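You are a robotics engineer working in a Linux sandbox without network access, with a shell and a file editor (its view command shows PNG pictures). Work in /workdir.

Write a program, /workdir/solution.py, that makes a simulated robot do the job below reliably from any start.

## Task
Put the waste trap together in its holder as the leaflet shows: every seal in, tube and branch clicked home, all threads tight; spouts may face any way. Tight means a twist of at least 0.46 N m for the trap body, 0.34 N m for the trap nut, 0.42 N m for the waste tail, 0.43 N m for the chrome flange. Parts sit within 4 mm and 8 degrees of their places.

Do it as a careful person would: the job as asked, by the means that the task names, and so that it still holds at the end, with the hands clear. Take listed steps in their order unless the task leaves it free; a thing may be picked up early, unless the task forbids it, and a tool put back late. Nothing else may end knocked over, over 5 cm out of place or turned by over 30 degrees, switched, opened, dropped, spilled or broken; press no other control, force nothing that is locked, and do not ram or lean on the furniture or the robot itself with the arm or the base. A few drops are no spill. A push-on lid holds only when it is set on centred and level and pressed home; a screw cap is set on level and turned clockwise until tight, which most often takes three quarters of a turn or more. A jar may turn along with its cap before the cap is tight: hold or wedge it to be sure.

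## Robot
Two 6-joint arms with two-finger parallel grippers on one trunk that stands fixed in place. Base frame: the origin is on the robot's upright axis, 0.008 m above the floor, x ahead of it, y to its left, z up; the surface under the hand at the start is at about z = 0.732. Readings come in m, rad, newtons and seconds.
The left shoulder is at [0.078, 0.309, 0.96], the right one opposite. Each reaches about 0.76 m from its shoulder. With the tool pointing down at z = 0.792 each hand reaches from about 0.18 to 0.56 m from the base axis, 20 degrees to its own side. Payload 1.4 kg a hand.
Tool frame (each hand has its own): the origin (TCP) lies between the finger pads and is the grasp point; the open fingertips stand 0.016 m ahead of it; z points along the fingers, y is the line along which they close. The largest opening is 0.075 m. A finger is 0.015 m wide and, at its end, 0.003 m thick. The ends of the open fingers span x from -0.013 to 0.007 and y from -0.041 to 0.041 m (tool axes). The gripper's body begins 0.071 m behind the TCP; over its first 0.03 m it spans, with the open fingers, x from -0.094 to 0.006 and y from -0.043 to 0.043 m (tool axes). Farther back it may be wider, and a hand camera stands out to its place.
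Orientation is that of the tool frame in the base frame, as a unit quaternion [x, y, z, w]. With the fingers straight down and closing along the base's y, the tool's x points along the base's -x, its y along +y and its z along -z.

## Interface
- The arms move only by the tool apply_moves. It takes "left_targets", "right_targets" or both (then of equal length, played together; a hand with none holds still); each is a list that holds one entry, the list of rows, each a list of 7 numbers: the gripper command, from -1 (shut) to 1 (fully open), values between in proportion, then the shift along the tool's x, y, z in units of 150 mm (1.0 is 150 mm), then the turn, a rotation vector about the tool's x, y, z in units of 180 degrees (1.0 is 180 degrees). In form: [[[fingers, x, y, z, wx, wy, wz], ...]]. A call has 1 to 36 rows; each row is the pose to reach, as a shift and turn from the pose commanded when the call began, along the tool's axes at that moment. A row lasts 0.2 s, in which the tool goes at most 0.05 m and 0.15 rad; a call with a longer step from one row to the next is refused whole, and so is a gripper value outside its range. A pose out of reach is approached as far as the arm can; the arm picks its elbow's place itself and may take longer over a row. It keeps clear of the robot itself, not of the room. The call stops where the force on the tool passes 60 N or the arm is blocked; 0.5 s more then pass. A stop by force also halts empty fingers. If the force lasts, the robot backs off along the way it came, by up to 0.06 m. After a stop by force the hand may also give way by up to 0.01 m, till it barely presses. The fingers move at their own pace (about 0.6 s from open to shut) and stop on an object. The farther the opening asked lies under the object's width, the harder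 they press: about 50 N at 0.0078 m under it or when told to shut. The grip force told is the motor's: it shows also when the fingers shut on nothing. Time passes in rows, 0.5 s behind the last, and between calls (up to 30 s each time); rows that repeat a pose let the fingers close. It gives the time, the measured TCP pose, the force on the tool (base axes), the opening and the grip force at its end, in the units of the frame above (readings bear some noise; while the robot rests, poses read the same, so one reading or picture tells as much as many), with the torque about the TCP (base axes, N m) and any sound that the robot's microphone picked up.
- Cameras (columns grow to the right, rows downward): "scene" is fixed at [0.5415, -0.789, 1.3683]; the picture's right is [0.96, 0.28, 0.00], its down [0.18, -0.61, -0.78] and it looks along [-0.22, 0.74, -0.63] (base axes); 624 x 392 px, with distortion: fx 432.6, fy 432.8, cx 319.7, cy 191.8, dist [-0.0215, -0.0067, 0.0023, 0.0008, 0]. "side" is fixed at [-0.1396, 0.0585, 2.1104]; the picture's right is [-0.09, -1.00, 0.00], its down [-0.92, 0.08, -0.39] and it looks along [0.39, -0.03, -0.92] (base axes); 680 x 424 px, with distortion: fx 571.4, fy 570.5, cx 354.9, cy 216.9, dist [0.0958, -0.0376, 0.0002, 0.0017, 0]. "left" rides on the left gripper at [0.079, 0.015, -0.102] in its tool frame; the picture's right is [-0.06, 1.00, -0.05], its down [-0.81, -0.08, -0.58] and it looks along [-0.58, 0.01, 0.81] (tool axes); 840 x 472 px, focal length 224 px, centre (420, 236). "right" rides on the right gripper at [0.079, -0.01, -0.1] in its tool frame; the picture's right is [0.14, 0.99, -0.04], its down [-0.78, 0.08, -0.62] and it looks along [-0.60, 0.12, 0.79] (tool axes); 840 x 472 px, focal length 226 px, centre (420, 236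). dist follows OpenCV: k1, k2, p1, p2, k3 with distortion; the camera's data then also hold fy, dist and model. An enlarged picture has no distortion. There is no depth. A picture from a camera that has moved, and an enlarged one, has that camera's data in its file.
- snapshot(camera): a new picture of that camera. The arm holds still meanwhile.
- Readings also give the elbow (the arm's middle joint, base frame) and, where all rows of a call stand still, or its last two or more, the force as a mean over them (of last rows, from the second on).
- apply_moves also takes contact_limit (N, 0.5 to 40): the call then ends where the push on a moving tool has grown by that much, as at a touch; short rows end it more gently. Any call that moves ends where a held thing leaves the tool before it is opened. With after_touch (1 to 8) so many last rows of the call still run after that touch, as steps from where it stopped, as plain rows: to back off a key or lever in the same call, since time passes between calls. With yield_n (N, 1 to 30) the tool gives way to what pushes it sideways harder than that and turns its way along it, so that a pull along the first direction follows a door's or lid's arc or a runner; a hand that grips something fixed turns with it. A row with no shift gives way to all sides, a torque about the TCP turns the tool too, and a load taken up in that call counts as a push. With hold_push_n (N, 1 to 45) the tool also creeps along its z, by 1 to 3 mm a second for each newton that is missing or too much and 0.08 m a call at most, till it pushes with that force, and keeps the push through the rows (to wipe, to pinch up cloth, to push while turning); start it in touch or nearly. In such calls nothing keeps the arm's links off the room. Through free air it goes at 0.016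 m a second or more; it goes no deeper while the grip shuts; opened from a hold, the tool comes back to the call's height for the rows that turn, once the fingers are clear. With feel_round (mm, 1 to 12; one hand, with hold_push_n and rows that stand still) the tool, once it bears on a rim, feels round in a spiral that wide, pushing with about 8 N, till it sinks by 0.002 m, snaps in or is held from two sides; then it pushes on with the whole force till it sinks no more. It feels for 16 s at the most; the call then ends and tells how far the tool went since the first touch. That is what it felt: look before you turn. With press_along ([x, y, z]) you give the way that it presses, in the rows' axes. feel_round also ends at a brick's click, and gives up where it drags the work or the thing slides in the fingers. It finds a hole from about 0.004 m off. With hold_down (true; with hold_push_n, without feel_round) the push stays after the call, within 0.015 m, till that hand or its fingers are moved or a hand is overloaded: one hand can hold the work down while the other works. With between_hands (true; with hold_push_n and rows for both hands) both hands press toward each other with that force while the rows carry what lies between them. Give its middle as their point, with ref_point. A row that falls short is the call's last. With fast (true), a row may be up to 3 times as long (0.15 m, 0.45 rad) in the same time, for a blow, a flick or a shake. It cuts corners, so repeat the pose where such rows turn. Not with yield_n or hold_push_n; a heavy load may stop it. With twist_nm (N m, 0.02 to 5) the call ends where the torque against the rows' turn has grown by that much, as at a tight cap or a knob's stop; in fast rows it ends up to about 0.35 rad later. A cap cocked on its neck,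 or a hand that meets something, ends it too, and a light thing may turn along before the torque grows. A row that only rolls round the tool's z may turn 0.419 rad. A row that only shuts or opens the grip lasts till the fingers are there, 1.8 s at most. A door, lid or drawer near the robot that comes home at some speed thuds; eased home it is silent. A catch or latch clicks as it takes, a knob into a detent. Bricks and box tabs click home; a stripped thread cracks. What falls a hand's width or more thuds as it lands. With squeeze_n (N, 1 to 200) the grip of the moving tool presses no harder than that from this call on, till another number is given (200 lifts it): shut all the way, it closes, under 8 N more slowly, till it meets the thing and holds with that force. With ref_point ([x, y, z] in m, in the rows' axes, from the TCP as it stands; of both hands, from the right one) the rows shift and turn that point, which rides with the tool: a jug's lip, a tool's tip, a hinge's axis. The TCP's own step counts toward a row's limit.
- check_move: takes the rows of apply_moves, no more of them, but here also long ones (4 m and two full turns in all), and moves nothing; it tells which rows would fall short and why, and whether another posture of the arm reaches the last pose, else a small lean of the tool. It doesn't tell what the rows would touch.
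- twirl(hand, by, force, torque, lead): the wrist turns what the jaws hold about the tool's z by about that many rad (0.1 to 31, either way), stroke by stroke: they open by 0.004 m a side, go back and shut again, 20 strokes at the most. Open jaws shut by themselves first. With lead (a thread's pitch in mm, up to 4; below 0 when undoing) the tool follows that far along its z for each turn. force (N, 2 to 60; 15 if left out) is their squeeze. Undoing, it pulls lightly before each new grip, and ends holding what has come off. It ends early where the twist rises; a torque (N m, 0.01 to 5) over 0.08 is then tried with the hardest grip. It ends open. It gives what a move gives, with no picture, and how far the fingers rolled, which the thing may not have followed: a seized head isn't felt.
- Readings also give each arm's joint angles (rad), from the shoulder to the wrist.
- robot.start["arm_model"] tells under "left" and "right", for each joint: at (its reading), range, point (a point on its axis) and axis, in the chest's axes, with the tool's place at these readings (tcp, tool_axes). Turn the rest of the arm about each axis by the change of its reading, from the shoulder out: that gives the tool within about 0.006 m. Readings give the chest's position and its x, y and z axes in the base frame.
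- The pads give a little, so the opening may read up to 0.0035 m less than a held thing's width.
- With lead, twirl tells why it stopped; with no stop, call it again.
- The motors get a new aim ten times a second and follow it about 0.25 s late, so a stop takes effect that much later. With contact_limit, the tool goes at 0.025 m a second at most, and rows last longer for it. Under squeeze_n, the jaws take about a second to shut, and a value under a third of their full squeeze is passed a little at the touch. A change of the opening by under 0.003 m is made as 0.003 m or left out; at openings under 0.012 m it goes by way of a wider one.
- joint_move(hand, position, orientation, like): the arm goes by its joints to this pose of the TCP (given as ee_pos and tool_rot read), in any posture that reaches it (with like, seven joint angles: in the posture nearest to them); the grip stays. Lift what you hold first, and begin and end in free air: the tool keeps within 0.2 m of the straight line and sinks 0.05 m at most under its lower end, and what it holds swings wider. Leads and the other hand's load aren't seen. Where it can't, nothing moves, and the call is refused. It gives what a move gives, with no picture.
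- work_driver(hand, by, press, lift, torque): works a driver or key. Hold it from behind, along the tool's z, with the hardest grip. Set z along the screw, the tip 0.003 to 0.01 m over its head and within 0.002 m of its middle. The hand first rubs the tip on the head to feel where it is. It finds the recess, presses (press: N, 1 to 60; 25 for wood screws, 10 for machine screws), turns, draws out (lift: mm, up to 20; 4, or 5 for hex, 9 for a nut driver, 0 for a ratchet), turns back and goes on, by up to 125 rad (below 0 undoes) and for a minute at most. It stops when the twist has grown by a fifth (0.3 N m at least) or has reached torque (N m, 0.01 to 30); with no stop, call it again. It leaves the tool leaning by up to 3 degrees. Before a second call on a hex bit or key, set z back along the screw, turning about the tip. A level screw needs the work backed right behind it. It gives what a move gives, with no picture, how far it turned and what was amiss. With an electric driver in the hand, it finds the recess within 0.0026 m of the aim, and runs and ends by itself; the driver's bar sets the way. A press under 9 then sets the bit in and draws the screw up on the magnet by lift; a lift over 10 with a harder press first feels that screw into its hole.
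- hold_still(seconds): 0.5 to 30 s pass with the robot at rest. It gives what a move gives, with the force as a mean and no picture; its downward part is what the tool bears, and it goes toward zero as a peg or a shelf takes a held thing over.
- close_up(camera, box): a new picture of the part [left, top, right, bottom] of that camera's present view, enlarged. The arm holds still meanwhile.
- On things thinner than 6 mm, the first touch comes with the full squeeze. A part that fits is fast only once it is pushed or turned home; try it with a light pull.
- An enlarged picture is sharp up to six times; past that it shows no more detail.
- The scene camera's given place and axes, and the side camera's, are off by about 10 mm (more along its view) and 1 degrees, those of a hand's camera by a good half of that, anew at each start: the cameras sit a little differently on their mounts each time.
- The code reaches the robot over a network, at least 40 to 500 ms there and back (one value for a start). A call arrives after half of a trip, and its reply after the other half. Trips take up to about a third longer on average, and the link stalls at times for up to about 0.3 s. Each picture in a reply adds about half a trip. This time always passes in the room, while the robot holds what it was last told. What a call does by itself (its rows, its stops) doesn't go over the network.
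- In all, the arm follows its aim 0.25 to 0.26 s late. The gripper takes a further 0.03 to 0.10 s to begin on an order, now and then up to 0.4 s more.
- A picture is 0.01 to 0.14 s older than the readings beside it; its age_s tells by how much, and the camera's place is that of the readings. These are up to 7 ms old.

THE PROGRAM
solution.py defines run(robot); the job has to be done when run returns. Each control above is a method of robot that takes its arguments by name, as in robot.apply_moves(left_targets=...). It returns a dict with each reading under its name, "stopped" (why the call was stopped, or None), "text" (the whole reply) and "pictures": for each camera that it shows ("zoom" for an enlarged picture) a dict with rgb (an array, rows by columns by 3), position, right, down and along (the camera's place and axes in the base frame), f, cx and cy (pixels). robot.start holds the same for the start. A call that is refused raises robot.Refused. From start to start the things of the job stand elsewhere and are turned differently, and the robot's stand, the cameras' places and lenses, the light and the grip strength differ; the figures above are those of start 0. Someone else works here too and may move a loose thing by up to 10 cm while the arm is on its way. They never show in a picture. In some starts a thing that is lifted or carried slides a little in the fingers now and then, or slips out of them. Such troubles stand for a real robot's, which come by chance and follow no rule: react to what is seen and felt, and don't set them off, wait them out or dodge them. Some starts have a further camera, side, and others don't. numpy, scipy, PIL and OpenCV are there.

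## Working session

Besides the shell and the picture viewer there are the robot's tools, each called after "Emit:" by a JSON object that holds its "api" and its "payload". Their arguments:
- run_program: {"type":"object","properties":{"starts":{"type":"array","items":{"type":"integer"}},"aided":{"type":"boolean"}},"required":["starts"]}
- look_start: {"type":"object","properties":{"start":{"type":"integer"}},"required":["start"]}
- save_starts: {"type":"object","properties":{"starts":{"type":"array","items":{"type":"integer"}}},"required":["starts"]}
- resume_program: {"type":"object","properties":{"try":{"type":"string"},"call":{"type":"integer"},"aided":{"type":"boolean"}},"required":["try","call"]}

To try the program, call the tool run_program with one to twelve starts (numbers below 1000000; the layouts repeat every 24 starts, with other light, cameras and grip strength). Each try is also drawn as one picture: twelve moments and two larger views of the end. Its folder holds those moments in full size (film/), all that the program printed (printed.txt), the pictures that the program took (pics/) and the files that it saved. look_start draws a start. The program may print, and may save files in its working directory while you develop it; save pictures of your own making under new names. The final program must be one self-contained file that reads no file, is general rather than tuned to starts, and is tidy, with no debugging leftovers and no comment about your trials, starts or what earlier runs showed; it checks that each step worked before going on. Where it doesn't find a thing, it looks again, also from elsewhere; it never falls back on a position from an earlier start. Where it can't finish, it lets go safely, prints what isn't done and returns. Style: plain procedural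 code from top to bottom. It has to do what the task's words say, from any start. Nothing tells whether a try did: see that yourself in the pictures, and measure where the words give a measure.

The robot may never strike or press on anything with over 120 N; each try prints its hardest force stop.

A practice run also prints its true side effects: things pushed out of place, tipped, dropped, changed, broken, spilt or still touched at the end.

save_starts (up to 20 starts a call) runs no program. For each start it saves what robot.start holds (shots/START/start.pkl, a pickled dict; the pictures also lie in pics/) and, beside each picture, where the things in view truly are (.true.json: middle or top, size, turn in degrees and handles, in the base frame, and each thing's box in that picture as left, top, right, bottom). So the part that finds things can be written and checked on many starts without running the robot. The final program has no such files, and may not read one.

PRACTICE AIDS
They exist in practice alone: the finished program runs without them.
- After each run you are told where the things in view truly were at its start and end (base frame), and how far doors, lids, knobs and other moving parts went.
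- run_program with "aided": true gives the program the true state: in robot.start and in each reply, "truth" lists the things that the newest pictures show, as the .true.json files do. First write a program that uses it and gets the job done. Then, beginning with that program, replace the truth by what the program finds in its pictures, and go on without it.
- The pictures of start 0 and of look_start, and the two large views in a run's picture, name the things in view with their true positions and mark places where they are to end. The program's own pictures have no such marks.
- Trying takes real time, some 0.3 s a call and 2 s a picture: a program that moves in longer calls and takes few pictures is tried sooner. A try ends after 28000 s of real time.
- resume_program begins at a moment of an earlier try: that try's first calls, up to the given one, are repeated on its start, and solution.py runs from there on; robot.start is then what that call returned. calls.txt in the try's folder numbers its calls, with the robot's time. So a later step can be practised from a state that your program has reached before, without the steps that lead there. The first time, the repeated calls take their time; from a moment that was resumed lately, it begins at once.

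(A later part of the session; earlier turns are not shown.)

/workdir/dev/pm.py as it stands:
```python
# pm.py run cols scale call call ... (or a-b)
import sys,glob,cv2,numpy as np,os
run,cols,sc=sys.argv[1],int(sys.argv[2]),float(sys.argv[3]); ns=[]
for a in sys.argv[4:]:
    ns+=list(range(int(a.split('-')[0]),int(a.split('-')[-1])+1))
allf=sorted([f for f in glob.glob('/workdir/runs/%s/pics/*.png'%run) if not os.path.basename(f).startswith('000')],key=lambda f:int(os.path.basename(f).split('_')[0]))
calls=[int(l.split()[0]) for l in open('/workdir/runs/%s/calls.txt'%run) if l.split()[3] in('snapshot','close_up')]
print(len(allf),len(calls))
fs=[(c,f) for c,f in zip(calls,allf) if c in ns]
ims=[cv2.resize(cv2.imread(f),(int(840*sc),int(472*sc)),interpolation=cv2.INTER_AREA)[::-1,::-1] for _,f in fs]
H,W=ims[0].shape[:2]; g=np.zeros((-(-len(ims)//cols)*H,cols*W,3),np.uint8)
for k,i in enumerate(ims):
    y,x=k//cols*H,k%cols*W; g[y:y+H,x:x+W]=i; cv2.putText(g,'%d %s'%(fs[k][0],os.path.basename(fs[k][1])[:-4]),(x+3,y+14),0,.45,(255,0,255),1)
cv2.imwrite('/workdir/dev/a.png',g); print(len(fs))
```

```bash
cd /workdir && python3 dev/pm.py 067_start229 3 0.55 172-188; cat src/h_plan.py
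```

```text
168 168
7


# ---------------------------------------------------------------- keeping clear of things

# Spheres (x, y, z, radius) in mm along the tool's axes; a finger's y counts from its pad.
FINGER_SPHERES = np.array([(x, radius - 0.3, z, radius) for z, radius, xs in [
    (14.5, 1.5, (5, 0, -5)), (8, 2.5, (4.5, -4, -11)), (0, 3.5, (3.5, -7, -17)), (-12, 5, (2.5, -12, -26)),
    (-28, 9, (0, -19, -38)), (-48, 13, (-3, -28, -53)), (-70, 15, (-5, -40, -72))] for x in xs]) * MM
HAND_SPHERES = np.array([(-19, 20, -90, 30), (-19, -20, -90, 30), (-69, 20, -90, 30), (-69, -20, -90, 30), (-44, 0, -125, 46),
                         (-44, 0, -166, 48), (20, 0, -120, 24), (50, 0, -114, 22)]) * MM


def load_spheres(load):
    name, (first, second) = load["name"], across_axes(load["axis"])
    angles, size = np.arange(10)[:, None] * np.pi / 5, min(6 * MM, height_of(name) / 2)
    rim = (radius_of(name) - size) * (np.cos(angles) * first + np.sin(angles) * second)
    spheres = [np.c_[load["foot"] + rim + height * load["axis"], np.full(10, size)] for height in (size, height_of(name) - size)]
    spouts = [np.r_[foot + axis * (length - radius / 2), 1.2 * radius] for foot, axis, radius, length in cylinders_of(load)[1:]]
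    return np.vstack(spheres + spouts)


def box_distance(points, half):
    outside = np.abs(points) - half
    return np.linalg.norm(np.maximum(outside, 0), axis=-1) + np.minimum(outside.max(-1), 0)


def room_distance(points, ignore):
    """Distance from the parts, their bars, the holder, the leaflet, what stands beside the board, and the robot's trunk."""
    board, along = world["board"], world["board"]["axes"][:, 1]
    shapes = [shape for name, part in world["parts"].items() if name not in world["fitted"]
              for shape in cylinders_of(part)[name in ignore:]]
    for part in (part for part in stack() if part["name"] not in ignore):
        shapes += cylinders_of(part) + [spout for error in (-20, 20) for spout in cylinders_of(moved(part, 0, error * DEG * UP))[1:]]
    for ring_place in world["bars"]:
        half = radius_of(ring_place["name"]) + 5 * MM
        shapes.append((ring_place["foot"] - 6 * MM * UP - half * along, along, 7.5 * MM, 2 * half))
    local = (points - board["centre"]) @ board["axes"]
    far, aside, high = local[..., 0], np.abs(local[..., 1]), local[..., 2]
    nearest = np.minimum.reduce([
        box_distance(local - [0.0425, 0, 0], [0.05, 0.05, 0.016]),
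        np.maximum.reduce([0.47 * (high + 0.011) - 0.88 * (far - 0.194), aside - 0.25, high - 0.27]),
        np.maximum.reduce([0.8 * high - 0.6 * (far - 0.21), 0.2 - far, high - 0.27]),
        np.maximum.reduce([0.85 * (high - 0.015) - 0.53 * (aside - 0.405), 0.405 - aside, -0.12 - far, high - 0.2]),
        box_distance(points - [0, 0, 0.82], [0.172, 0.47, 0.043])])
    for shape in shapes:
        nearest = np.minimum(nearest, cylinder_distance(points, *shape))
    return nearest


def clearance(hand, q, gap, load=None, ignore=(), landing=False):
    """How near the arm at joint angles q, and what it holds, come to anything.

    In a landing the fingers and their load may come right down to the board.
    """
    position, axes, joints = arm_at(hand, q)
    finger = FINGER_SPHERES + [0, gap / 2, 0, 0]
    low = np.vstack([finger, finger * [1, -1, 1, 1]] + ([load_spheres(load)] if load else []))
    lens, frame = world[hand]["mount"]
    camera = [np.r_[lens + world[hand]["fit"][6:9] * MM - behind * frame[:, 2], 18 * MM] for behind in (7 * MM, 26 * MM)]
    local = np.vstack([low, HAND_SPHERES, *camera])
    forearm = np.array([[0, 0, 1, 0], [0, 0.25, 0.75, 0], [0, 0.5, 0.5, 0]]) @ joints
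    motor = joints[..., 3, :] + 0.063 * np.cross(unit(joints[..., 3, :] - joints[..., 2, :]), heading(q[..., 0] + np.pi / 2))
    centres = np.concatenate([position[..., None, :] + local[:, :3] @ np.swapaxes(axes, -1, -2), forearm, motor[..., None, :]], -2)
    radii = np.r_[local[:, 3], 0.05, 0.045, 0.045, 0.04]
    over_board = centres[..., 2] - board_height() - radii
    if landing:
        leeway = np.where(np.arange(len(low)) < 2 * len(finger), 1 * MM, 6 * MM)
        over_board[..., :len(low)] = 5 * (over_board[..., :len(low)] + leeway)
    return np.minimum(room_distance(centres, ignore) - radii, over_board).min(-1)


def free_path(hand, goal, gap):
    """Waypoints to true joint angles that keep clear of everything."""
    start, state, rng = true_joints(hand), world[hand], np.random.default_rng(0)

    def free(q):
        return clearance(hand, q, max(gap, state["gap"]), state["load"])

    def raised(q, count):
        position, axes, _ = arm_at(hand, q)
        shifts = rng.uniform(0.01, 0.2, (count, 1)) * UP - rng.uniform(-0.02, 0.16, (count, 1)) * heading(q[0])
        return joints_for(hand, position + shifts, np.broadcast_to(axes, (count, 3, 3)))

    def costs(vias):
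        corners = np.concatenate([np.broadcast_to(start, vias[:, :1].shape), vias, np.broadcast_to(goal, vias[:, :1].shape)], 1)
        path = np.concatenate([np.linspace(corners[:, i], corners[:, i + 1], 10 + 8 * (i == 1), axis=1) for i in range(3)], 1)
        places = arm_at(hand, path)[0]
        wanted = np.minimum.reduce([np.full(path.shape[:2], 0.025)] + [
            min(free(end), 0.025) - 0.002 + 0.25 * np.linalg.norm(places - arm_at(hand, end)[0], axis=-1) for end in (start, goal)])
        lacking = np.maximum(wanted - free(path), 0).max(1)
        astray = np.maximum(beyond_board(places) + 0.04, 0).mean(1) * (state["load"] is not None)
        return lacking, 200 * lacking + np.linalg.norm(np.diff(places, axis=1), axis=-1).sum(1) + 10 * astray

    vias = np.linspace(start, goal, 4)[None, 1:3]
    if costs(vias)[0][0] > 0:
        middle = raised((start + goal) / 2, 30)
        vias = np.concatenate([vias, np.stack([middle, (middle + 3 * goal) / 4], 1), np.stack([raised(start, 70), raised(goal, 70)], 1)])
        vias = np.clip(vias, JOINT_LOW + 0.08, JOINT_HIGH - 0.08)
        vias = vias[[costs(vias)[1].argmin()]]
    return [*vias[0], goal]


def travel(hand, goal, gap=None, rest=0):
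    gap = world[hand]["gap"] if gap is None else gap
    for _ in range(3):
        if world[hand]["stopped"]:
            renew_command(hand)
        if go(hand, free_path(hand, goal, gap), gap=gap, rest=rest):
            rise(hand, 0.04)
        elif np.abs(world[hand]["aim"] - read_joints(hand)).max() < 4 * DEG:
            return
        world[hand]["stopped"] = True
    raise RuntimeError(f"something is in the {hand} arm's way")


def park(hand):
    if np.abs(true_joints(hand) - park_joints(hand)).max() > 0.15:
        travel(hand, park_joints(hand))


def nearest_hand(spot):
    return HANDS[int(spot[1] < 0)]


def take_turn(hand):
    """Only one arm is over the board at a time."""
    park(HANDS[hand == "left"])


# ---------------------------------------------------------------- choosing grasps and viewpoints

# Where a part is held, across its top, across its foot or by its wall:
# height of the fingertips over its foot, and its width there, in mm.
GRIPS = {"trap body": (53.5, 41.3), "dip tube": (48, 32), "yellow slip ring": (-4.5, 40), "trap nut": (6, 50.8),
         "hose branch": (42.5, 41.4), "blue washer": (-5, 51), "waste tail": (25, 38.8), "overflow collar": (5.5, 51),
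         "chrome flange": (15, 58), "basin stopper": (16, 15)}
FOOT_GRIPS = {"trap body": (13, 59), "dip tube": (22, 32), "trap nut": (18, 50.8), "hose branch": (9, 41), "waste tail": (16, 51),
              "chrome flange": (15, 30.8), "basin stopper": (8, 22.8)}
WALL_GRIPS = {"black cup seal": (-1.2, 3.3), "red pipe seal": (-1.2, 3), "blue washer": (-1.2, 3.9), "orange sink seal": (-0.5, 6.5)}
EITHER_WAY_UP = (*RINGS, "overflow collar")
LEANS = np.r_[-175:50:5, 50:60:2, 60:181:5]  # finest where the arm is at the end of its reach


def is_soft(name):
    """Whether a ring has to be taken by its wall to stay round. The washer, taken off its bar, also does in a grip across."""
    return name in WALL_GRIPS and not (name == "blue washer" and world["washer on bar"])


def grip_on(name):
    return np.multiply((WALL_GRIPS if is_soft(name) else GRIPS)[name], MM)


def opening_for(load):
    return min(FULL_GAP, load["width"] + (11 if load["side"] else 15 if load["name"] == "dip tube" else 22) * MM)


def as_held(name, lean, side=0):
    """A part in the tool's frame when the fingers lean by that much against its axis; a seal stands out to one side."""
    axis = np.array([-np.sin(lean), 0, -np.cos(lean)])
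    height = grip_on(name)[0] + 6.6 * MM * abs(np.sin(lean)) + 8 * MM * np.cos(lean)
    aside = side * (radius_of(name) - grip_on(name)[1] / 2)
    return dict(solid(name, PINCH - height * axis + [0, aside, 0], axis), lean=lean, side=side, width=grip_on(name)[1])


def by_foot(load):
    """The same hold, moved to the part's foot."""
    height, width = np.multiply(FOOT_GRIPS[load["name"]], MM)
    height += 8 * MM * np.cos(load["lean"]) - 6.6 * MM * abs(np.sin(load["lean"]))
    return dict(load, foot=PINCH - height * load["axis"], width=width)


def by_spout(load):
    """The same hold, moved to the end of the part's spout."""
    (height, radius, reach), spout = SPOUTS[load["name"]], np.cross(load["axis"], [0, 1, 0])
    return dict(load, foot=PINCH - (height + 5 * MM) * load["axis"] - (reach - 6 * MM) * spout, spout=spout, width=2 * radius)


def ways_to_hold(name, leans):
    return [as_held(name, lean * DEG, side) for lean in leans for side in ((-1, 1) if is_soft(name) else (0,))]


def tips_under(load):
    """How far the fingertips reach below a held part's foot."""
    return ((load["foot"] - FINGER_OUTLINE[3:5]) @ load["axis"]).max()


def tilted_to(axis):
    """The shortest turn from upright to the axis."""
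    return turn(unit(np.cross(UP, axis) + [1e-9, 0, 0]) * np.arccos(np.clip(axis[2], -1, 1)))


def joints_holding(hand, load, foot, spin, axis=UP):
    """Joint angles that bring a held part to a place; spin is the tool's azimuth about the part's axis."""
    across = unit(np.array([0, 1, 0]) - load["axis"][1] * load["axis"])
    axes = tilted_to(axis) @ turn(np.multiply.outer(spin, UP)) @ np.array([np.cross(across, load["axis"]), across, load["axis"]])
    position = foot - axes @ load["foot"]
    return joints_for(hand, position, np.broadcast_to(axes, (*position.shape, 3)))


def strain(hand, q, gap, load=None, ignore=()):
    """A cost for joint angles: high near obstacles and joint limits, infinite where the arm cannot be."""
    room = np.minimum(joint_room(q), joint_room(q - world[hand]["fit"][:6] * DEG))
    cost, possible = np.full(room.shape, np.inf), room > 0.03
    if possible.any():
        free, (_, _, bend, _, yaw, roll) = clearance(hand, q[possible], gap, load, ignore, landing=True), q[possible].T
        cost[possible] = (np.where(free > -2 * MM, 4 * np.exp(-np.maximum(free, -0.01) / (3.5 * MM)), np.inf)
                          + 2 * np.exp(-room[possible] / 0.1) + 3 * np.maximum(1.25 - bend, 0) ** 2 + 0.3 * yaw ** 2 + 0.1 * roll ** 2)
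    return cost


SPINS = np.arange(-180, 180, 8) * DEG


def best_spin(hand, load, pose, rise, ignore=(), carried=False, staying=False):
    """Cost and spin of the best way to hold a part in a pose and at some height above that.

    With staying, the way in which the hand already stands over it is favoured.
    """
    support = board_height() + (0 if is_lying(pose) else max(tips_under(load) + 3 * MM, 0))
    sunk = max(support - extent(pose)[0], -6 * MM * is_lying(pose))
    feet = pose["foot"] + (sunk + np.array([0, 0.5, 1])[:, None, None] * rise) * UP
    q = joints_holding(hand, load, feet, SPINS, pose["axis"])
    cost = strain(hand, q, opening_for(load), load if carried else None, (load["name"], *ignore)).max(0)
    cost = np.maximum(cost, strain(hand, q[0], load["width"], None, (load["name"], *ignore)))
    if load["spout"].any() and not carried:
        cost += (np.linalg.norm(arm_at(hand, q[0])[1] @ load["spout"] - pose["spout"], axis=1) / (12 * DEG)) ** 4
    if staying:
        cost -= 2 * np.exp(-(np.abs(q[2] - true_joints(hand)).max(1) / 0.4) ** 2)
    return cost.min(), SPINS[cost.argmin()]


def hover_height(part):
    """How far over its grasp the hand first looks at a part."""
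    return 0.03 + max(0.0, extent(part)[1] - (part["foot"] + grip_on(part["name"])[0] * part["axis"])[2])


def over_trap(part):
    return np.linalg.norm((middle_of(part) - world["parts"]["trap cup"]["foot"])[:2]) < 0.035


def on_bar(part):
    return part["foot"][2] > board_height() + BAR_HEIGHT / 2 and not over_trap(part)


def best_grasp(hand, load, part, staying=False):
    """The best way to get a part as it lies into this hold: cost, the pose that it is taken to have, and spin."""
    poses = [(0.0, part)]
    gripped = part["foot"] + sum(((PINCH - load["foot"]) @ load[way]) * part[way] for way in ("axis", "spout"))
    if is_lying(part):
        poses += [((angle / 3) ** 2, moved(part, 0, angle * DEG * UP, gripped)) for angle in (-10, -5, 5, 10)]
        if part["name"] in EITHER_WAY_UP:
            poses += [(cost, turned_over(pose)) for cost, pose in poses]
    elif 0 < part["axis"][2] < np.cos(3 * DEG):
        poses.append((np.arccos(part["axis"][2]) / (10 * DEG), moved(part, 0, -turn_vector(tilted_to(part["axis"])), gripped)))
    options = []
    missed = sum(2 * np.exp(-((load["lean"] - lean) / 0.2) ** 2) for *hold, lean in world["missed"] if hold == [hand, load["side"]])
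    for extra, pose in poses:
        ignore = world["fitted"] if over_trap(pose) and not load["side"] else ()
        cost, spin = best_spin(hand, load, pose, hover_height(pose), ignore, staying=staying)
        options.append((cost + extra + missed, pose, spin))
    return min(options, key=lambda option: option[0])


def viewpoints(hand, spot, lowest, seed=0):
    """Free joint angles at which a hand, at least so high over a spot, has that in view, and its lines of sight to it."""
    rng = np.random.default_rng(seed)
    axes = tool_axes(rng.uniform(-np.pi, np.pi, 9000), rng.uniform(-30, 40, 9000) * DEG)
    position = spot + rng.uniform([-0.2, -0.2, lowest], [0.15, 0.2, lowest + 0.09], (9000, 3))
    place, frame = world[hand]["mount"]
    sight = spot - position - axes @ place
    seen = np.einsum("ni,nij->nj", unit(sight), axes @ frame)
    q = joints_for(hand, position, axes)
    usable = (joint_room(q) > 0.12) & (np.abs(seen[:, 0]) < 0.45) & (seen[:, 1] < -0.15) & (seen[:, 1] > -0.5) & (seen[:, 2] > 0)
    usable[usable] = clearance(hand, q[usable], world[hand]["gap"]) > 0.02
    return q[usable], sight[usable]


def view_from_above(hand, spot, taken=()):
    """Take a wide picture of a spot from a steep and near viewpoint that differs from those of the views taken."""
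    q, sight = viewpoints(hand, spot, 0.11, len(taken))
    worth = -unit(sight)[:, 2] - 2 * np.linalg.norm(sight, axis=1)
    for view in taken:
        worth -= 0.6 * np.exp(-(np.linalg.norm(unit(sight) - unit(spot - view["place"]), axis=1) / 0.45) ** 2)
    if not len(q):
        return []
    take_turn(hand)
    travel(hand, q[worth.argmax()], rest=2)
    return [look(hand)]
```

View /workdir/dev/a.png

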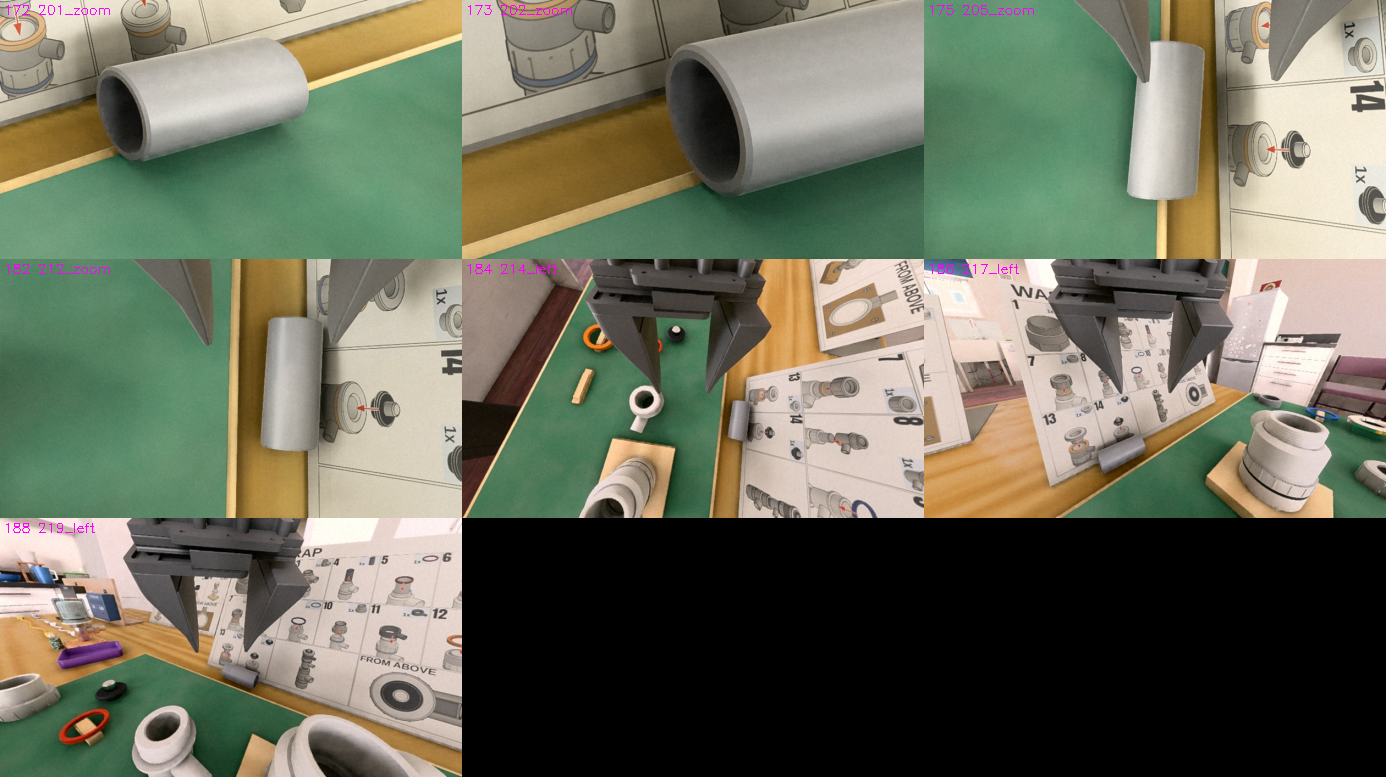

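```bash
cd /workdir && cat src/i_survey.py; cat dev/e20.py; cat dev/e12.py; cat dev/u33.py
```

```text
# ---------------------------------------------------------------- the survey

def survey():
    """Look over the board with both hands, calibrate the arms from these pictures, and find the parts."""
    views = []
    for hand in HANDS:
        go(hand, [park_joints(hand)], gap=0.05)
    for hand in HANDS:
        mounted = False
        for pose in SURVEY_POSES:
            go(hand, [survey_joints(hand, pose)], rest=2)
            views.append(look(hand))
            if not mounted:
                fingers = finger_edges(hand, true_joints(hand), 0.085)[0]
                mounted = calibrate_mount(look(hand, np.r_[fingers, fingers + 0.02 * true_pose(hand)[1][:, 2]]))
        go(hand, [park_joints(hand)])
        balance_colours(hand, views)
    calibrate([locate_camera(view) for view in views])
    find_board(views)
    find_parts(views)
    board = world["board"]
    for hand in HANDS:
        for far in (0.11, -0.09):
            spot, taken = board["centre"] + board["axes"] @ [far, 0.32 * SIDE[hand], 0], []
            for _ in range(2):
                taken += view_from_above(hand, spot, taken)
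            views += taken
    calibrate(views)
    find_board(views)
    find_parts(views)
    for name in [name for name in SECTIONS if name not in world["parts"]]:
        world["parts"].update({name: part for part in find_again(name, views, world["board"]["area"] + [[-0.04], [0.04]])})
    if "trap cup" not in world["parts"]:
        search("trap cup")
    return views  # dev


def trust_in(guess, views):
    """A guess counts less if few views show it, if it may be the leaflet or the board's edge, or if it has proved wrong before."""
    refuted = sum(np.linalg.norm(middle_of(guess) - middle_of(wrong)) < (20 if is_lying(guess) else 6) * MM
                  and guess["axis"] @ wrong["axis"] > 0.95 for wrong in world["refuted"])
    far, aside, _ = (middle_of(guess) - world["board"]["centre"]) @ world["board"]["axes"]
    at_leaflet = far > BOARD_HALF[0] - 0.02 * is_lying(guess) and abs(aside) < 0.23
    at_edge = is_lying(guess) and beyond_board(middle_of(guess)) > 0
    return (0, 0.35, 0.85, 1)[len(best_views(views, guess, 3))] * 0.7 ** (refuted + int(at_leaflet) + int(at_edge))


def find_again(name, views, area):
    """Find a part that has been moved or has fallen, whichever way up it is now."""
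    others = [part for other, part in world["parts"].items() if other != name]
    feet = [(name, board_height() + raised) for raised in (0, -BOARD_STEP, BAR_HEIGHT)[:2 + (name in RINGS)]]
    guesses = standing_guesses(feet, views, area)
    if name not in EITHER_WAY_UP:
        guesses += [dict(guess, score=0.9 * guess["score"]) for guess in standing_guesses(feet[:1], views, area, flipped=True)]
    if name not in RINGS or all(guess["score"] < 0.3 for guess in guesses):
        guesses += [dict(guess, score=0.9 * guess["score"]) for guess in lying_guesses(name, views, area, others)]
    guesses = [dict(guess, score=guess["score"] * trust_in(guess, views)) for guess in guesses]
    log('  guesses', [(r1(g['foot'], 1e3, 0), r1(g['axis']), round(float(g['score']), 2)) for g in sorted(guesses, key=lambda g: -g['score'])[:4]])
    return [with_spout(part, views) for part in share_out(guesses, others) if part["score"] > 0.2]


def hover_over_trap(hand, name, spare=0.0):
    """Bring an empty hand over the place of a part on the trap, if it gets there with some reach to spare."""
    (cost, spin), load = min(((fitting_spin(hand, load, spare), load) for load in ways_to_hold(name, range(20, 61, 10))),
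                             key=lambda option: option[0][0] + option[1]["lean"])
    if cost < np.inf:
        take_turn(hand)
        travel(hand, joints_holding(hand, load, rim_for(name) + 0.04 * UP, spin), FULL_GAP, rest=1)
    return cost < np.inf


def check_trap(name):
    """Look with one hand, then with the other, whether a part is on the trap."""
    for hand in HANDS:
        if hover_over_trap(hand, name):
            if is_on_trap(hand, name):
                return True
            del world["parts"][name]
    return False


def search(name):
    """Look for a part, first round its last known place, then all over the board."""
    board, last = world["board"], world["parts"].pop(name, None)
    spots = [board["centre"] + board["axes"] @ [far, aside, 0] for aside in (-0.3, -0.15, 0.15, 0.3) for far in (-0.08, 0.09)]
    if last and name in SEATS and over_trap(last) and check_trap(name):
        return
    if last:
        spots = [np.r_[last["foot"][:2], board_height()], *sorted(spots, key=lambda spot: np.linalg.norm(spot - last["foot"]))]
    found = []
    for spot in spots:
        hand, views = nearest_hand(spot), []
        for _ in range(3):
            views += view_from_above(hand, spot, views)
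        dbg_views(views)
        found += find_again(name, views, np.array([spot[:2] - 0.15, spot[:2] + 0.15])) if views else []
        if any(part["score"] > 0.38 or name in RINGS for part in found):
            break
    if not found:
        raise RuntimeError(f"the {name} is nowhere to be seen")
    world["parts"][name] = max(found, key=lambda part: part["score"])
    world["missing"].discard(name)


def doubt(name):
    """Give up the place at which a part was thought to be."""
    world["missing"].add(name)
    world["refuted"].append(world["parts"][name])
def setup(robot):
    restore(robot, '/workdir/dev/w201.pkl'); DBG.update(max=250, verbose=0, w=200); DBG['truth'].update(truth_of(robot.start))
    DBG['truth'].setdefault('trap cup', dict(centre=[.58, -.012, .781], tilt=0, yaw=0))
    for n in ('black cup seal', 'trap body', 'dip tube'):
        world['parts'][n] = seated(n); world['fitted'].append(n)
    world['parts']['red pipe seal'] = seated('red pipe seal', .040); world['fitted'].append('red pipe seal')
    del world['parts']['yellow slip ring']
    world['left'].update(aim=read_joints('left'), stopped=True, gap=FULL_GAP); renew_command('right'); world['right']['gap'] = 0
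    lean = np.arccos(-true_pose('right')[1][2, 2]); log('lean', lean / DEG)
    world['right']['load'] = as_held('yellow slip ring', lean)
    see_load('right', look('right', box_around(held_part('right'), 0.012))); see_joint('right'); see_joint('right')
def peek(hand, tag):
    look_at_joint(hand, seated('red pipe seal', .045)); T = DBG['truth']
    log('#%d' % DBG['n'], tag, r1(reading(hand, 'ft_force')), 'Y', rel('yellow slip ring'), 'R', rel('red pipe seal'))
_survey = survey
def survey():
    s = int(os.getcwd().split('start')[-1]); f = '/workdir/dev/sv/%d.pkl' % s
    DBG.update(max=1400, verbose=0, w=200); DBG['truth'].update(truth_of(world['reply']))
    if os.path.exists(f) and 'gamma' in pickle.load(open(f, 'rb'))[1]['left']:
        w = pickle.load(open(f, 'rb'))[1]; world.update({k: w[k] for k in ('board', 'parts', 'bars')})
        for h in HANDS: world[h].update(fit=w[h]['fit'], gamma=w[h]['gamma']); go(h, [park_joints(h)], gap=.05)
    else:
        views = _survey(); pickle.dump((0, slim()), open('sv.pkl', 'wb')); dbg_views(views)
        T = DBG['truth']; log('SURVEY', r1(world['left']['gamma'], 1, 2), 'min %.2f' % min(p['score'] for p in world['parts'].values()), 'off', [n for n, p in world['parts'].items() if n in T and np.linalg.norm((middle_of(p) - T[n]['centre'])[:2]) > .05], 'lacking', [n for n in SECTIONS if n not in world['parts']])
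    log('BEGIN', time.strftime('%H:%M:%S')); checkpoint('survey')
exec(open('/workdir/dev/ld.py').read())
import json,types
run,s=sys.argv[1],sys.argv[1].split('start')[1]
start=pickle.load(open('/workdir/shots/%s/start.pkl'%s,'rb'))
wake(types.SimpleNamespace(start=start))
allf=sorted([f for f in glob.glob('/workdir/runs/%s/pics/*.png'%run) if not os.path.basename(f).startswith('000')],key=lambda f:int(os.path.basename(f).split('_')[0]))
def view(f,hand,gap=.05):
    p=json.load(open(f[:-3]+'json')); place,frame=world[hand]['mount']; axes=told_axes(p)@frame.T
    return locate_camera(dict(hand=hand,rgb=cv2.imread(f)[:,:,::-1].copy(),f=p['f'],gap=gap,centre=np.array([p['cx'],p['cy']])-.5,motors=joints_for(hand,p['position']-axes@place,axes)))
views=[]
for f in allf:
    k=f[:-4].split('_')[-1]
    if k!='zoom': hand=k; views.append(view(f,hand))
    else: print(hand,calibrate_mount(view(f,hand)))
    if len(views)==28: break
for h in HANDS: balance_colours(h,views)
calibrate([locate_camera(v) for v in views]); calibrate(views); find_board(views); find_parts(views)
print({n:np.round(p['foot'],3).tolist() for n,p in world['parts'].items()})
pickle.dump((0,{k:v for k,v in world.items() if k not in('robot','reply','filled','within')}),open('/workdir/dev/w%s.pkl'%s,'wb'))
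```

Emit:
{"api": "save_starts", "payload": {"starts": [225,229,233]}}

```text
shots/225: start.pkl, pics/000_scene.true.json, pics/000_right.true.json, pics/000_left.true.json, pics/000_side.true.json
shots/229: start.pkl, pics/000_scene.true.json, pics/000_right.true.json, pics/000_left.true.json, pics/000_side.true.json
shots/233: start.pkl, pics/000_scene.true.json, pics/000_right.true.json, pics/000_left.true.json, pics/000_side.true.json
```

```bash
cd /workdir && awk '$2>330 && $2<600' runs/067_start233/calls.txt | awk '$4!="apply_moves"{printf "%s:%d:%s ", $1,$2,substr($4,1,1)}'
```

```text
144:331:c 145:331:c 147:340:c 152:346:c 154:350:c 164:375:c 170:382:c 172:389:c 181:403:c 187:409:c 189:412:c 192:414:c 196:418:c 201:424:c 209:440:c 219:455:c 230:476:c 242:496:s 244:502:s 246:508:s 249:519:c 260:540:c 271:556:c 273:562:s 275:568:s 277:574:s 279:577:c 289:586:c 291:591:c 294:594:c 296:595:c 300:599:c 
```

```bash
cd /workdir && python3 dev/pm.py 067_start233 3 0.55 201-289; (python3 dev/u33.py 067_start233; python3 dev/u33.py 067_start229; python3 dev/u33.py 067_start225) 2>&1 | cut -c1-900; cat dev/dbg.py; cat src/b_arm.py
```

```text
146 146
15
left True
right True
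{'trap nut': [0.356, -0.142, 0.743], 'blue washer': [0.398, -0.35, 0.749], 'yellow slip ring': [0.333, -0.233, 0.751], 'waste tail': [0.672, 0.274, 0.741], 'chrome flange': [0.246, -0.34, 0.743], 'trap cup': [0.519, -0.049, 0.739], 'hose branch': [0.384, -0.035, 0.743], 'trap body': [0.437, -0.236, 0.741], 'red pipe seal': [0.546, 0.178, 0.749], 'overflow collar': [0.464, -0.359, 0.741], 'orange sink seal': [0.452, 0.205, 0.749], 'black cup seal': [0.425, 0.107, 0.749], 'basin stopper': [0.644, 0.064, 0.739], 'dip tube': [0.572, 0.096, 0.757]}
left True
right True
{'chrome flange': [0.483, -0.228, 0.736], 'blue washer': [0.546, -0.249, 0.744], 'orange sink seal': [0.408, 0.288, 0.748], 'waste tail': [0.473, 0.413, 0.74], 'yellow slip ring': [0.444, -0.165, 0.744], 'red pipe seal': [0.506, 0.3, 0.748], 'hose branch': [0.542, 0.191, 0.736], 'trap nut': [0.464, -0.058, 0.738], 'trap cup': [0.557, 0.078, 0.738], 'trap body': [0.399, 0.074, 0.74], 'overflow collar': [0.644, -0.229, 0.736], 'basin stopper': [0.543, 0.344, 0.738], 'black cup seal': [0.417, 0.191, 0.748], 'dip tube': [0.663, 0.165, 0.75]}
left True
right True
{'trap nut': [0.337, -0.288, 0.758], 'trap cup': [0.574, -0.021, 0.754], 'waste tail': [0.573, 0.284, 0.756], 'yellow slip ring': [0.408, -0.225, 0.764], 'trap body': [0.448, -0.118, 0.756], 'orange sink seal': [0.478, -0.333, 0.762], 'hose branch': [0.4, 0.026, 0.754], 'chrome flange': [0.633, 0.095, 0.754], 'overflow collar': [0.582, -0.354, 0.754], 'blue washer': [0.487, 0.225, 0.764], 'red pipe seal': [0.582, 0.207, 0.764], 'basin stopper': [0.747, 0.225, 0.754], 'black cup seal': [0.465, 0.125, 0.764], 'dip tube': [0.458, -0.001, 0.77]}


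import pickle, time, os
np.set_printoptions(precision=4, suppress=True, linewidth=170)
DBG = dict(n=0, truth={}, log=None, img=0)
def log(*a):
    if DBG['log'] is None: DBG['log'] = open('log.txt', 'w')
    print(*a, file=DBG['log'], flush=True)
def truth_of(reply): return {t['name']: t for t in reply.get('truth', [])}
def r1(v, k=1, d=1): return np.round(np.asarray(v) * k, d).tolist()
def rep(hand, tag=''):
    r = world['reply']; q = read_joints(hand); p = true_pose(hand)[0]
    if 'trap cup' in world.get('parts', {}): p = p - world['parts']['trap cup']['foot']
    log('#%d' % DBG['n'], tag, hand[0], 'p', r1(p, 1e3), 'a-q', r1(world[hand]['aim'] - q, 1 / DEG), 'F', r[hand + '_ft_force'], 'Tz', r[hand + '_ft_torque'][2], 'g', r1(r[hand + '_finger_gap'], 1e3), r[hand + '_gripper_force'], r.get('sound') or r.get('sounds') or '', (r['stopped'] or '')[:90])
def slim(): return {k: v for k, v in world.items() if k not in ('robot', 'reply', 'filled', 'within')}
def pack(v, q=None):
    v = {k: x for k, x in v.items() if k not in ('tensor', 'maps', 'cache', 'match')}
    v['rgb'] = cv2.imencode('.png', v['rgb'])[1] if q is None else cv2.imencode('.jpg', v['rgb'], [cv2.IMWRITE_JPEG_QUALITY, q, cv2.IMWRITE_JPEG_SAMPLING_FACTOR, cv2.IMWRITE_JPEG_SAMPLING_FACTOR_444])[1]
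    return v
def checkpoint(tag):
    pickle.dump((DBG['n'], slim()), open('ck%d.pkl' % DBG['n'], 'wb')); log('CHECKPOINT', DBG['n'], tag)
def restore(robot, path):
    DBG['n'], w = pickle.load(open(path, 'rb')); world.clear(); world.update(w); world.update(robot=robot, reply=robot.start); world.setdefault('missing', set()); world.setdefault('missed', []); world.setdefault('tipped', False); world.setdefault('popped', False); world.setdefault('refuted', []); world.setdefault('spouts', {})
_call = call
def call(control, **a):
    DBG['calls'] = DBG.get('calls', 0) + 1; assert DBG['calls'] < DBG.get('max', 400)
    r = _call(control, **a); DBG['n'] += 1; DBG['truth'].update(truth_of(r))
    for l in r.get('text', '').split('\n'):
        if control not in ('close_up', 'snapshot') and l and not l.startswith(('left_', 'right_', 'left joints', 'right joints', 'chest', 'time_s', 'stops so far')): log('#%d TEXT' % DBG['n'], l[:DBG.get('w', 90)])
    return r
_measure = measure
def measure(parts, view, others=(), *a, **k):
    out, share = _measure(parts, view, others, *a, **k); os.makedirs('m', exist_ok=True); DBG['img'] += 1
    pickle.dump(dict(view=pack(view, 93), before=parts, after=out, others=others, share=share, truth=dict(DBG['truth']), args=(a, k)), open('m/%03d_%d.pkl' % (DBG['n'], DBG['img']), 'wb'))
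    if DBG.get('verbose', 1): log('  measure', DBG['n'], parts[-1]['name'], 'moved', r1(middle_of(out[-1]) - middle_of(parts[-1]), 1e3), 'tilt', r1(out[-1]['axis'][:2], 1 / DEG), 'share %.2f' % share)
    return out, share
def rel(name):
    T = DBG['truth']
    if name not in T or name not in SEATS or 'trap cup' not in T or SEATS[name][0] not in T: return ''
    base = SEATS[name][0]
    return 'T %s t%s ct%s' % (r1(tpos(name)[0] - tpos(base)[0] - height_of(base) / MM * UP, 1, 0), T[name]['tilt'], T[base]['tilt'])
_settle = settle
def settle(hand, q, *a, **k):
    n = DBG['n']; F = turn(-q[0] * UP); e0 = miss(hand, q); r = _settle(hand, q, *a, **k); log('  settle', DBG['n'] - n, r1(F @ e0, -1e3), r1(F @ miss(hand, q), -1e3)); return r
def sounds():
    return [l[:120] for l in world['reply']['text'].split('\n') if not l.startswith(('left', 'right', 'chest', 'time_s', 'stopped'))] or ''
def dbg_look(hand, name, tag):
    rep(hand, tag); part = held_part(hand) if world[hand]['load'] else seated(name); measure([part], look_at_joint(hand, part), upper_stack(), 2 * MM, 2 * MM); log('   ', rel(name), 'cup tilt', DBG['truth']['trap cup']['tilt'])
_see_joint = see_joint
def see_joint(hand):
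    _see_joint(hand); n = world[hand]['load']['name']; h = held_part(hand); o = h['foot'] + MOUTHS.get(n, 0) * h['axis'] - rim_for(n)
    log('#%d joint' % DBG['n'], r1(o, 1e3), round(askew(h) / DEG), 'F', r1(reading(hand, 'ft_force'), 1, 0), 'ax', r1(stack_axis()[:2], 1 / DEG), rel(n))
_locate_ring = locate_ring
def locate_ring(guesses, view, others, *a, **k):
    part = guesses[0]; out, share = _locate_ring(guesses, view, others, *a, **k); os.makedirs('m', exist_ok=True); DBG['img'] += 1
    pickle.dump(dict(view=pack(view, 93), before=[part], after=[out], others=others, share=share, truth=dict(DBG['truth']), ring=rim_for(part['name'])), open('m/%03d_%d.pkl' % (DBG['n'], DBG['img']), 'wb'))
    return out, share
def yaws(): return 'yaws %s' % [DBG['truth'].get(n, {}).get('yaw') for n in ('trap cup', 'hose branch') if n in world['fitted']]
_pick = pick
def pick(hand, load):
    log('#%d PICK' % DBG['n'], load['name'], hand, 'lean %d' % round(load['lean'] / DEG), load['side'], 't %d' % world['reply']['time_s']); _pick(hand, load); l = world[hand]['load']
    log('#%d picked' % DBG['n'], 'gap', r1(reading(hand, 'finger_gap'), 1e3), 'off', r1(middle_of(l) - middle_of(load), 1e3), r1(l['axis'] - load['axis'], 1 / DEG))
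def tpos(name):
    T = DBG['truth']; t = T[name]; c = np.array(t['centre'], float)
    if name in SPOUTS: c = c - heading(t['yaw'] * DEG) * (t['size'][0] - t['size'][1]) / 2
    return (c - height_of(name) / 2 * UP - T['trap cup']['centre'] + 0.026 * UP) / MM, t['tilt']
_print = print
def print(*a, **k):
    if 'file' in k: _print(*a, **k)
    else: log('#%d ERR' % DBG['n'], *a)
_fit = fit
def fit(name):
    try: _fit(name)
    finally: log('RESULT', name, rel(name), 'seat', SEATS[name][1], 't %d' % world['reply']['time_s'], time.strftime('%H:%M:%S'))
    checkpoint(name)
def dbg_joint(hand):
    keep = dict(world['parts']), world[hand]['load']; log('   (dbg)'); see_joint(hand); world['parts'], world[hand]['load'] = keep
def dbg_views(views):
    pickle.dump(([pack(v, 93) for v in views], slim(), dict(DBG['truth'])), open('views%d.pkl' % DBG['n'], 'wb'))
def begin(robot):
    s = int(os.getcwd().split('start')[-1]); wake(robot); DBG['truth'].update(truth_of(robot.start)); f = '/workdir/dev/sv/%d.pkl' % s
    if os.path.exists(f):
        w = pickle.load(open(f, 'rb'))[1]; world.update({k: w[k] for k in ('board', 'parts', 'bars')})
        for h in HANDS: world[h]['fit'] = w[h]['fit']; go(h, [park_joints(h)], gap=.05)
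    else:
        survey(); pickle.dump((0, slim()), open('sv.pkl', 'wb'))
    log('BEGIN', time.strftime('%H:%M:%S')); return s
if 'run' in globals():
    _run = run
    def run(robot):
        import traceback
        try: _run(robot)
        except Exception: log('CRASH', traceback.format_exc()); _print('CRASH')
        log('SPOUTS', {n: round((azimuth_of(v) / DEG - DBG['truth'][n]['yaw'] + 180) % 360 - 180) for n, v in world['spouts'].items() if n in DBG['truth'] and n in SPOUTS})
        log('FINAL', {n.split()[0 if n in RINGS else -1]: rel(n) for n in SEATS if n in world['fitted']})


# ---------------------------------------------------------------- readings and motion

JOINT_STIFFNESS = np.array([80.0, 80.0, 80.0, 10.0, 10.0, 10.0])  # N m per rad by which the command leads a joint
JOINT_LAG = np.array([0.22, 0.78, 0.66, 0.44, 0.4, 0.42]) * DEG  # how far friction holds a joint back
JOINT_DROOP = np.array([0, 0.18, 0.2, 0, 0, 0]) * DEG
JOINT_PLAY = np.array([0.17, 0, 0, 0, 0, 0]) * DEG  # how far a link that gravity does not load trails its motor
JOINT_SAG = (0.5, 1.9, 2.1)  # degrees per metre of lever, for shoulder, elbow and wrist
FINE_JOINTS = [1, 3, 4]  # the joints that take small steps well
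WIND_UP = 0.05  # the gears give by this share of the command's lead


def call(control, **arguments):
    reply = getattr(world["robot"], control)(**arguments)
    if "time_s" in reply:
        world["reply"] = reply
    sounds = "".join(line for line in reply["text"].splitlines() if line.startswith("heard"))
    world.update(heard=world["heard"] + sounds, popped=world["popped"] or "pop" in sounds)
    return reply


def clicked():
    return "snap" in world["heard"] or "click" in world["heard"]


def reading(hand, name):
    return np.array(world["reply"][f"{hand}_{name}"], float)


def read_joints(hand):
    return joints_for(hand, reading(hand, "ee_pos"), Rotation.from_quat(reading(hand, "tool_rot")).as_matrix())


def trailing(hand):
    """How far the links are behind their motors."""
    return world[hand]["play"] + WIND_UP * (world[hand]["aim"] - read_joints(hand))


def joint_errors(hand, q, fit):
    """What the true joint angles have beyond the motors' readings: zero offsets and sag."""
    _, axes, (root, elbow, wrist, knuckle) = arm_at(hand, q)
    out, weight = heading(q[0]), knuckle + 0.06 * axes[:, 2]
    levers = np.array([0.0, (0.6 * elbow + 0.6 * wrist + weight - 2.2 * root) @ out,
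                       (0.5 * wrist + weight - 1.5 * elbow) @ out, (weight - wrist) @ out, 0.0, 0.0])
    return DEG * (fit[:6] + levers * np.array([0.0, *fit[12:15], 0.0, 0.0]))


def true_joints(hand):
    q = read_joints(hand) - trailing(hand)
    return q + joint_errors(hand, q, world[hand]["fit"])


def true_pose(hand):
    return arm_at(hand, true_joints(hand))[:2]


def motor_joints(hand, q):
    fit = world[hand]["fit"]
    return q - joint_errors(hand, q - joint_errors(hand, q, fit), fit)


def command(hand, waypoints, gap=None, grip=None, speed=1.0, rest=0, retries=2, **options):
    """Lead the commanded joints through the waypoints, and return why the motion was stopped, if it was.

    The fingers go to the opening grip before the arm moves, or to the opening gap on the way.
    A row that falls short ends its call; the rest of the way is then tried anew.
    """
    state = world[hand]
    state["gap"] = next(opening for opening in (grip, gap, state["gap"]) if opening is not None)
    line = [state["aim"]] * (1 if grip is None else 2)
    for q in waypoints:
        q = np.clip(q + max(JOINT_LOW[2] - q[2], 0) * np.array([0, -0.5, 1, -0.5, 0, 0]), JOINT_LOW, JOINT_HIGH)
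        positions, axes, _ = arm_at(hand, np.linspace(line[-1], q, 9))
        shift = np.linalg.norm(np.diff(positions, axis=0), axis=1).max()
        swing = np.linalg.norm(turn_vector(axes[1:] @ axes[:-1].transpose(0, 2, 1)), axis=1).max()
        steps = max(1, int(np.ceil(8 * max(shift / 0.045, swing / 0.14) / speed)))
        line += list(np.linspace(line[-1], q, steps + 1)[1:])
    line = line[1:] + [line[-1]] * rest
    for first in range(0, len(line), 36):
        chunk = np.array(line[first:first + 36])
        origin, frame, _ = arm_at(hand, state["aim"])
        positions, axes, _ = arm_at(hand, chunk)
        rows = np.c_[np.full(len(chunk), 2 * state["gap"] / FULL_GAP - 1), (positions - origin) @ frame / 0.15,
                     turn_vector(frame.T @ axes) / np.pi]
        reply = call("apply_moves", **{f"{hand}_targets": [rows.tolist()]}, **options)
        for aim in chunk:
            lead = state["lead"] + aim - state["aim"]
            state.update(aim=aim, lead=np.clip(lead, -JOINT_LAG, JOINT_LAG))
            state["play"] = np.clip(state["play"] + lead - state["lead"], -JOINT_PLAY, JOINT_PLAY)
        for each in HANDS if reply["stopped"] else ():
            world[each].update(aim=read_joints(each), lead=0.0, stopped=True)
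        check_hold(hand)
        if reply["stopped"] or "leant on" in reply["text"]:
            return reply["stopped"] or "the arm leant on something"
        short = re.search(r"out of reach.*?row (\d+)", reply["text"])
        if short:
            renew_command(hand)
            left = line[first + int(short[1]):len(line) - rest]
            if not left:
                break
            return command(hand, left, rest=rest, retries=retries - 1, **options) if retries else "out of reach"
    return None


def renew_command(hand):
    """After a stop the commanded pose is only roughly known. In free air, set it to the pose that is read."""
    world[hand].update(aim=read_joints(hand), lead=0.0, stopped=False)
    try:
        call("joint_move", hand=hand, position=reading(hand, "ee_pos").tolist(), orientation=reading(hand, "tool_rot").tolist(),
             like=reading(hand, "joint angles").tolist())
    except world["robot"].Refused:
        world[hand]["stopped"] = True


def work_point(hand, q):
    """Where the held part's foot is, or else the spot between the fingertips."""
    position, axes, _ = arm_at(hand, q)
    return position + axes @ (world[hand]["load"]["foot"] if world[hand]["load"] else PINCH)


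def jacobian(hand, q):
    """How the work point moves with each joint."""
    return (work_point(hand, q + 1e-5 * np.eye(6)) - work_point(hand, q)).T / 1e-5


def fine_step(hand, q, shift, joints=FINE_JOINTS):
    """The turns of some joints that shift the work point; two joints see to the level part of the shift only."""
    step = np.zeros(6)
    step[joints] = np.linalg.lstsq(jacobian(hand, q)[:len(joints), joints], shift[:len(joints)], rcond=0.1)[0]
    return step


def without_jerks(hand, waypoints):
    """Swing and elbow jerk when they are asked for a small step: leave such steps to shoulder and wrist."""
    path, now = np.array(waypoints), true_joints(hand)
    for joint in np.eye(6)[[0, 2]]:
        spared = (path - now) * joint
        other = path - spared + [fine_step(hand, q, jacobian(hand, q) @ step) for q, step in zip(path, spared)]
        askew = np.linalg.norm(arm_at(hand, other)[1][..., 2] - arm_at(hand, path)[1][..., 2], axis=1).max()
        if askew < 1.5 * DEG and np.abs(work_point(hand, other) - work_point(hand, path)).max() < 0.5 * MM:
            path = other
    return path


def effort(hand, q, push, twist):
    """The lead with which the joints press down with a push (N) and turn clockwise with a twist (N m).

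    The push is aimed a little outward, because the arm draws back as the work gives.
    """
    upright = turn_vector(arm_at(hand, q + 1e-5 * np.eye(6))[1] @ arm_at(hand, q)[1].T)[:, 2] / 1e-5
    force = 0.05 * max(push - 10, 0) * heading(q[0]) - push * UP
    return (force @ jacobian(hand, q) - twist * upright) / JOINT_STIFFNESS


def droop(hand, q):
    """How far the joints come to rest beyond their command, under their own weight and that of what the hand carries."""
    return JOINT_DROOP + effort(hand, q, (world[hand]["load"] or {}).get("weight", 0), 0)


def go(hand, waypoints, push=0.0, twist=0.0, **options):
    """Move through true joint angles, leading each joint by what its friction holds back."""
    path, last = [], read_joints(hand) - trailing(hand)
    way = np.clip((world[hand]["aim"] - last + droop(hand, last)) / (JOINT_LAG + JOINT_PLAY), -1, 1)
    for q, force, torque, _ in zip(without_jerks(hand, waypoints), *np.broadcast_arrays(push, twist, range(len(waypoints)))):
        motors = motor_joints(hand, q)
        way, last = np.clip(way + (motors - last) / (0.12 * DEG), -1, 1), motors
        path.append(motors + (JOINT_LAG + JOINT_PLAY) * way - droop(hand, q) + effort(hand, q, force, torque))
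    return command(hand, path, **options)


def miss(hand, q):
    """The way from the work point to where the true joint angles q would have it."""
    return work_point(hand, q) - work_point(hand, true_joints(hand))


def is_at(hand, q, sideways, upward):
    way = miss(hand, q)
    return np.hypot(*way[:2]) < sideways * MM and abs(way[2]) < upward * MM


def settle(hand, q, sideways=1.2, upward=1.6, tries=4):
    """Correct the command until the work point is within so many millimetres of where the joint angles q have it."""
    if not is_at(hand, q, 7, 9):
        go(hand, [q], speed=0.3)
    for _ in range(tries):
        if is_at(hand, q, sideways, upward):
            break
        joints = FINE_JOINTS[1:] if is_at(hand, q, np.inf, upward) else FINE_JOINTS
        step = np.clip(fine_step(hand, true_joints(hand), miss(hand, q), joints), -1.5 * DEG, 1.5 * DEG)
        lead = world[hand]["aim"] - read_joints(hand) + droop(hand, q)
        slack = np.clip(JOINT_LAG - lead * np.sign(step), 0, None) * np.sign(step)
        start = world[hand]["aim"] + slack * np.clip(np.abs(step) / (0.12 * DEG), 0, 1)
        if command(hand, [start + share * step for share in (0.4, 0.9)]):
            break


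def rise(hand, height, **options):
    position, axes = true_pose(hand)
    for _ in range(3):
        start = true_pose(hand)[0]
        if not go(hand, [joints_for(hand, start + share * (position + height * UP - start), axes)
                         for share in (0.15, 0.5, 0.85, 1)], **options):
            break


def wake(robot):
    world.clear()
    world.update(robot=robot, reply=robot.start, heard="", popped=False, tipped=False, fitted=["trap cup"], missing=set(),
                 missed=[], refuted=[], spouts={})
    world["washer on bar"] = True
    for hand in HANDS:
        model, picture = robot.start["arm_model"][hand], robot.start["pictures"][hand]
        axes = Rotation.from_matrix(np.transpose(model["tool_axes"])).as_matrix()
        position = np.add(model["tcp"], robot.start["chest position"])
        world[hand] = dict(aim=read_joints(hand), lead=0.0, play=0.0, gap=FULL_GAP, load=None, stopped=False,
                           fit=np.r_[np.zeros(12), JOINT_SAG], lens=picture,
                           mount=(axes.T @ (picture["position"] - position), axes.T @ told_axes(picture)))


# ---------------------------------------------------------------- cameras

def told_axes(picture):
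    return Rotation.from_matrix(np.transpose([picture["right"], picture["down"], picture["along"]])).as_matrix()


def camera_on(hand, q, fit):
    """Place and axes of a hand's camera at true joint angles."""
    position, axes, _ = arm_at(hand, q)
    place, frame = world[hand]["mount"]
    axes = axes @ turn(fit[9:12] * DEG)
    return position + axes @ (place + fit[6:9] * MM), axes @ frame


def locate_camera(view, fit=None):
    hand, q = view["hand"], view["motors"]
    fit = world[hand]["fit"] if fit is None else fit
    view["q"] = q + joint_errors(hand, q, fit)
    view["place"], view["axes"] = camera_on(hand, view["q"], fit)
    return view


def project(view, points):
    """Array coordinates (column, row) of points in a view."""
    seen = (points - view["place"]) @ view["axes"]
    return view["f"] * seen[..., :2] / np.maximum(seen[..., 2:], 1e-6) + view["centre"]


def look(hand, around=None):
    """A picture of the hand's camera, enlarged on the points given."""
    if around is None:
        picture = call("snapshot", camera=hand)["pictures"][hand]
    else:
        lens = world[hand]["lens"]
        size = np.array(lens["rgb"].shape[1::-1])
        wide = locate_camera(dict(hand=hand, motors=read_joints(hand), f=lens["f"], centre=size / 2))
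        pixels = np.clip(project(wide, np.reshape(around, (-1, 3))), 0, size)
        half = size / 2 * np.clip((np.ptp(pixels, axis=0) / size).max(), 1 / 6, 0.95)
        middle = np.clip((pixels.min(0) + pixels.max(0)) / 2, half, size - half)
        box = [int(round(v)) for v in (*(middle - half), *(middle + half))]
        picture = call("close_up", camera=hand, box=box)["pictures"]["zoom"]
    place, frame = world[hand]["mount"]
    axes = told_axes(picture) @ frame.T
    return locate_camera(dict(hand=hand, rgb=picture["rgb"], f=picture["f"], gap=float(reading(hand, "finger_gap")),
                              centre=np.array([picture["cx"], picture["cy"]]) - 0.5,
                              motors=joints_for(hand, picture["position"] - axes @ place, axes) - trailing(hand)))
```

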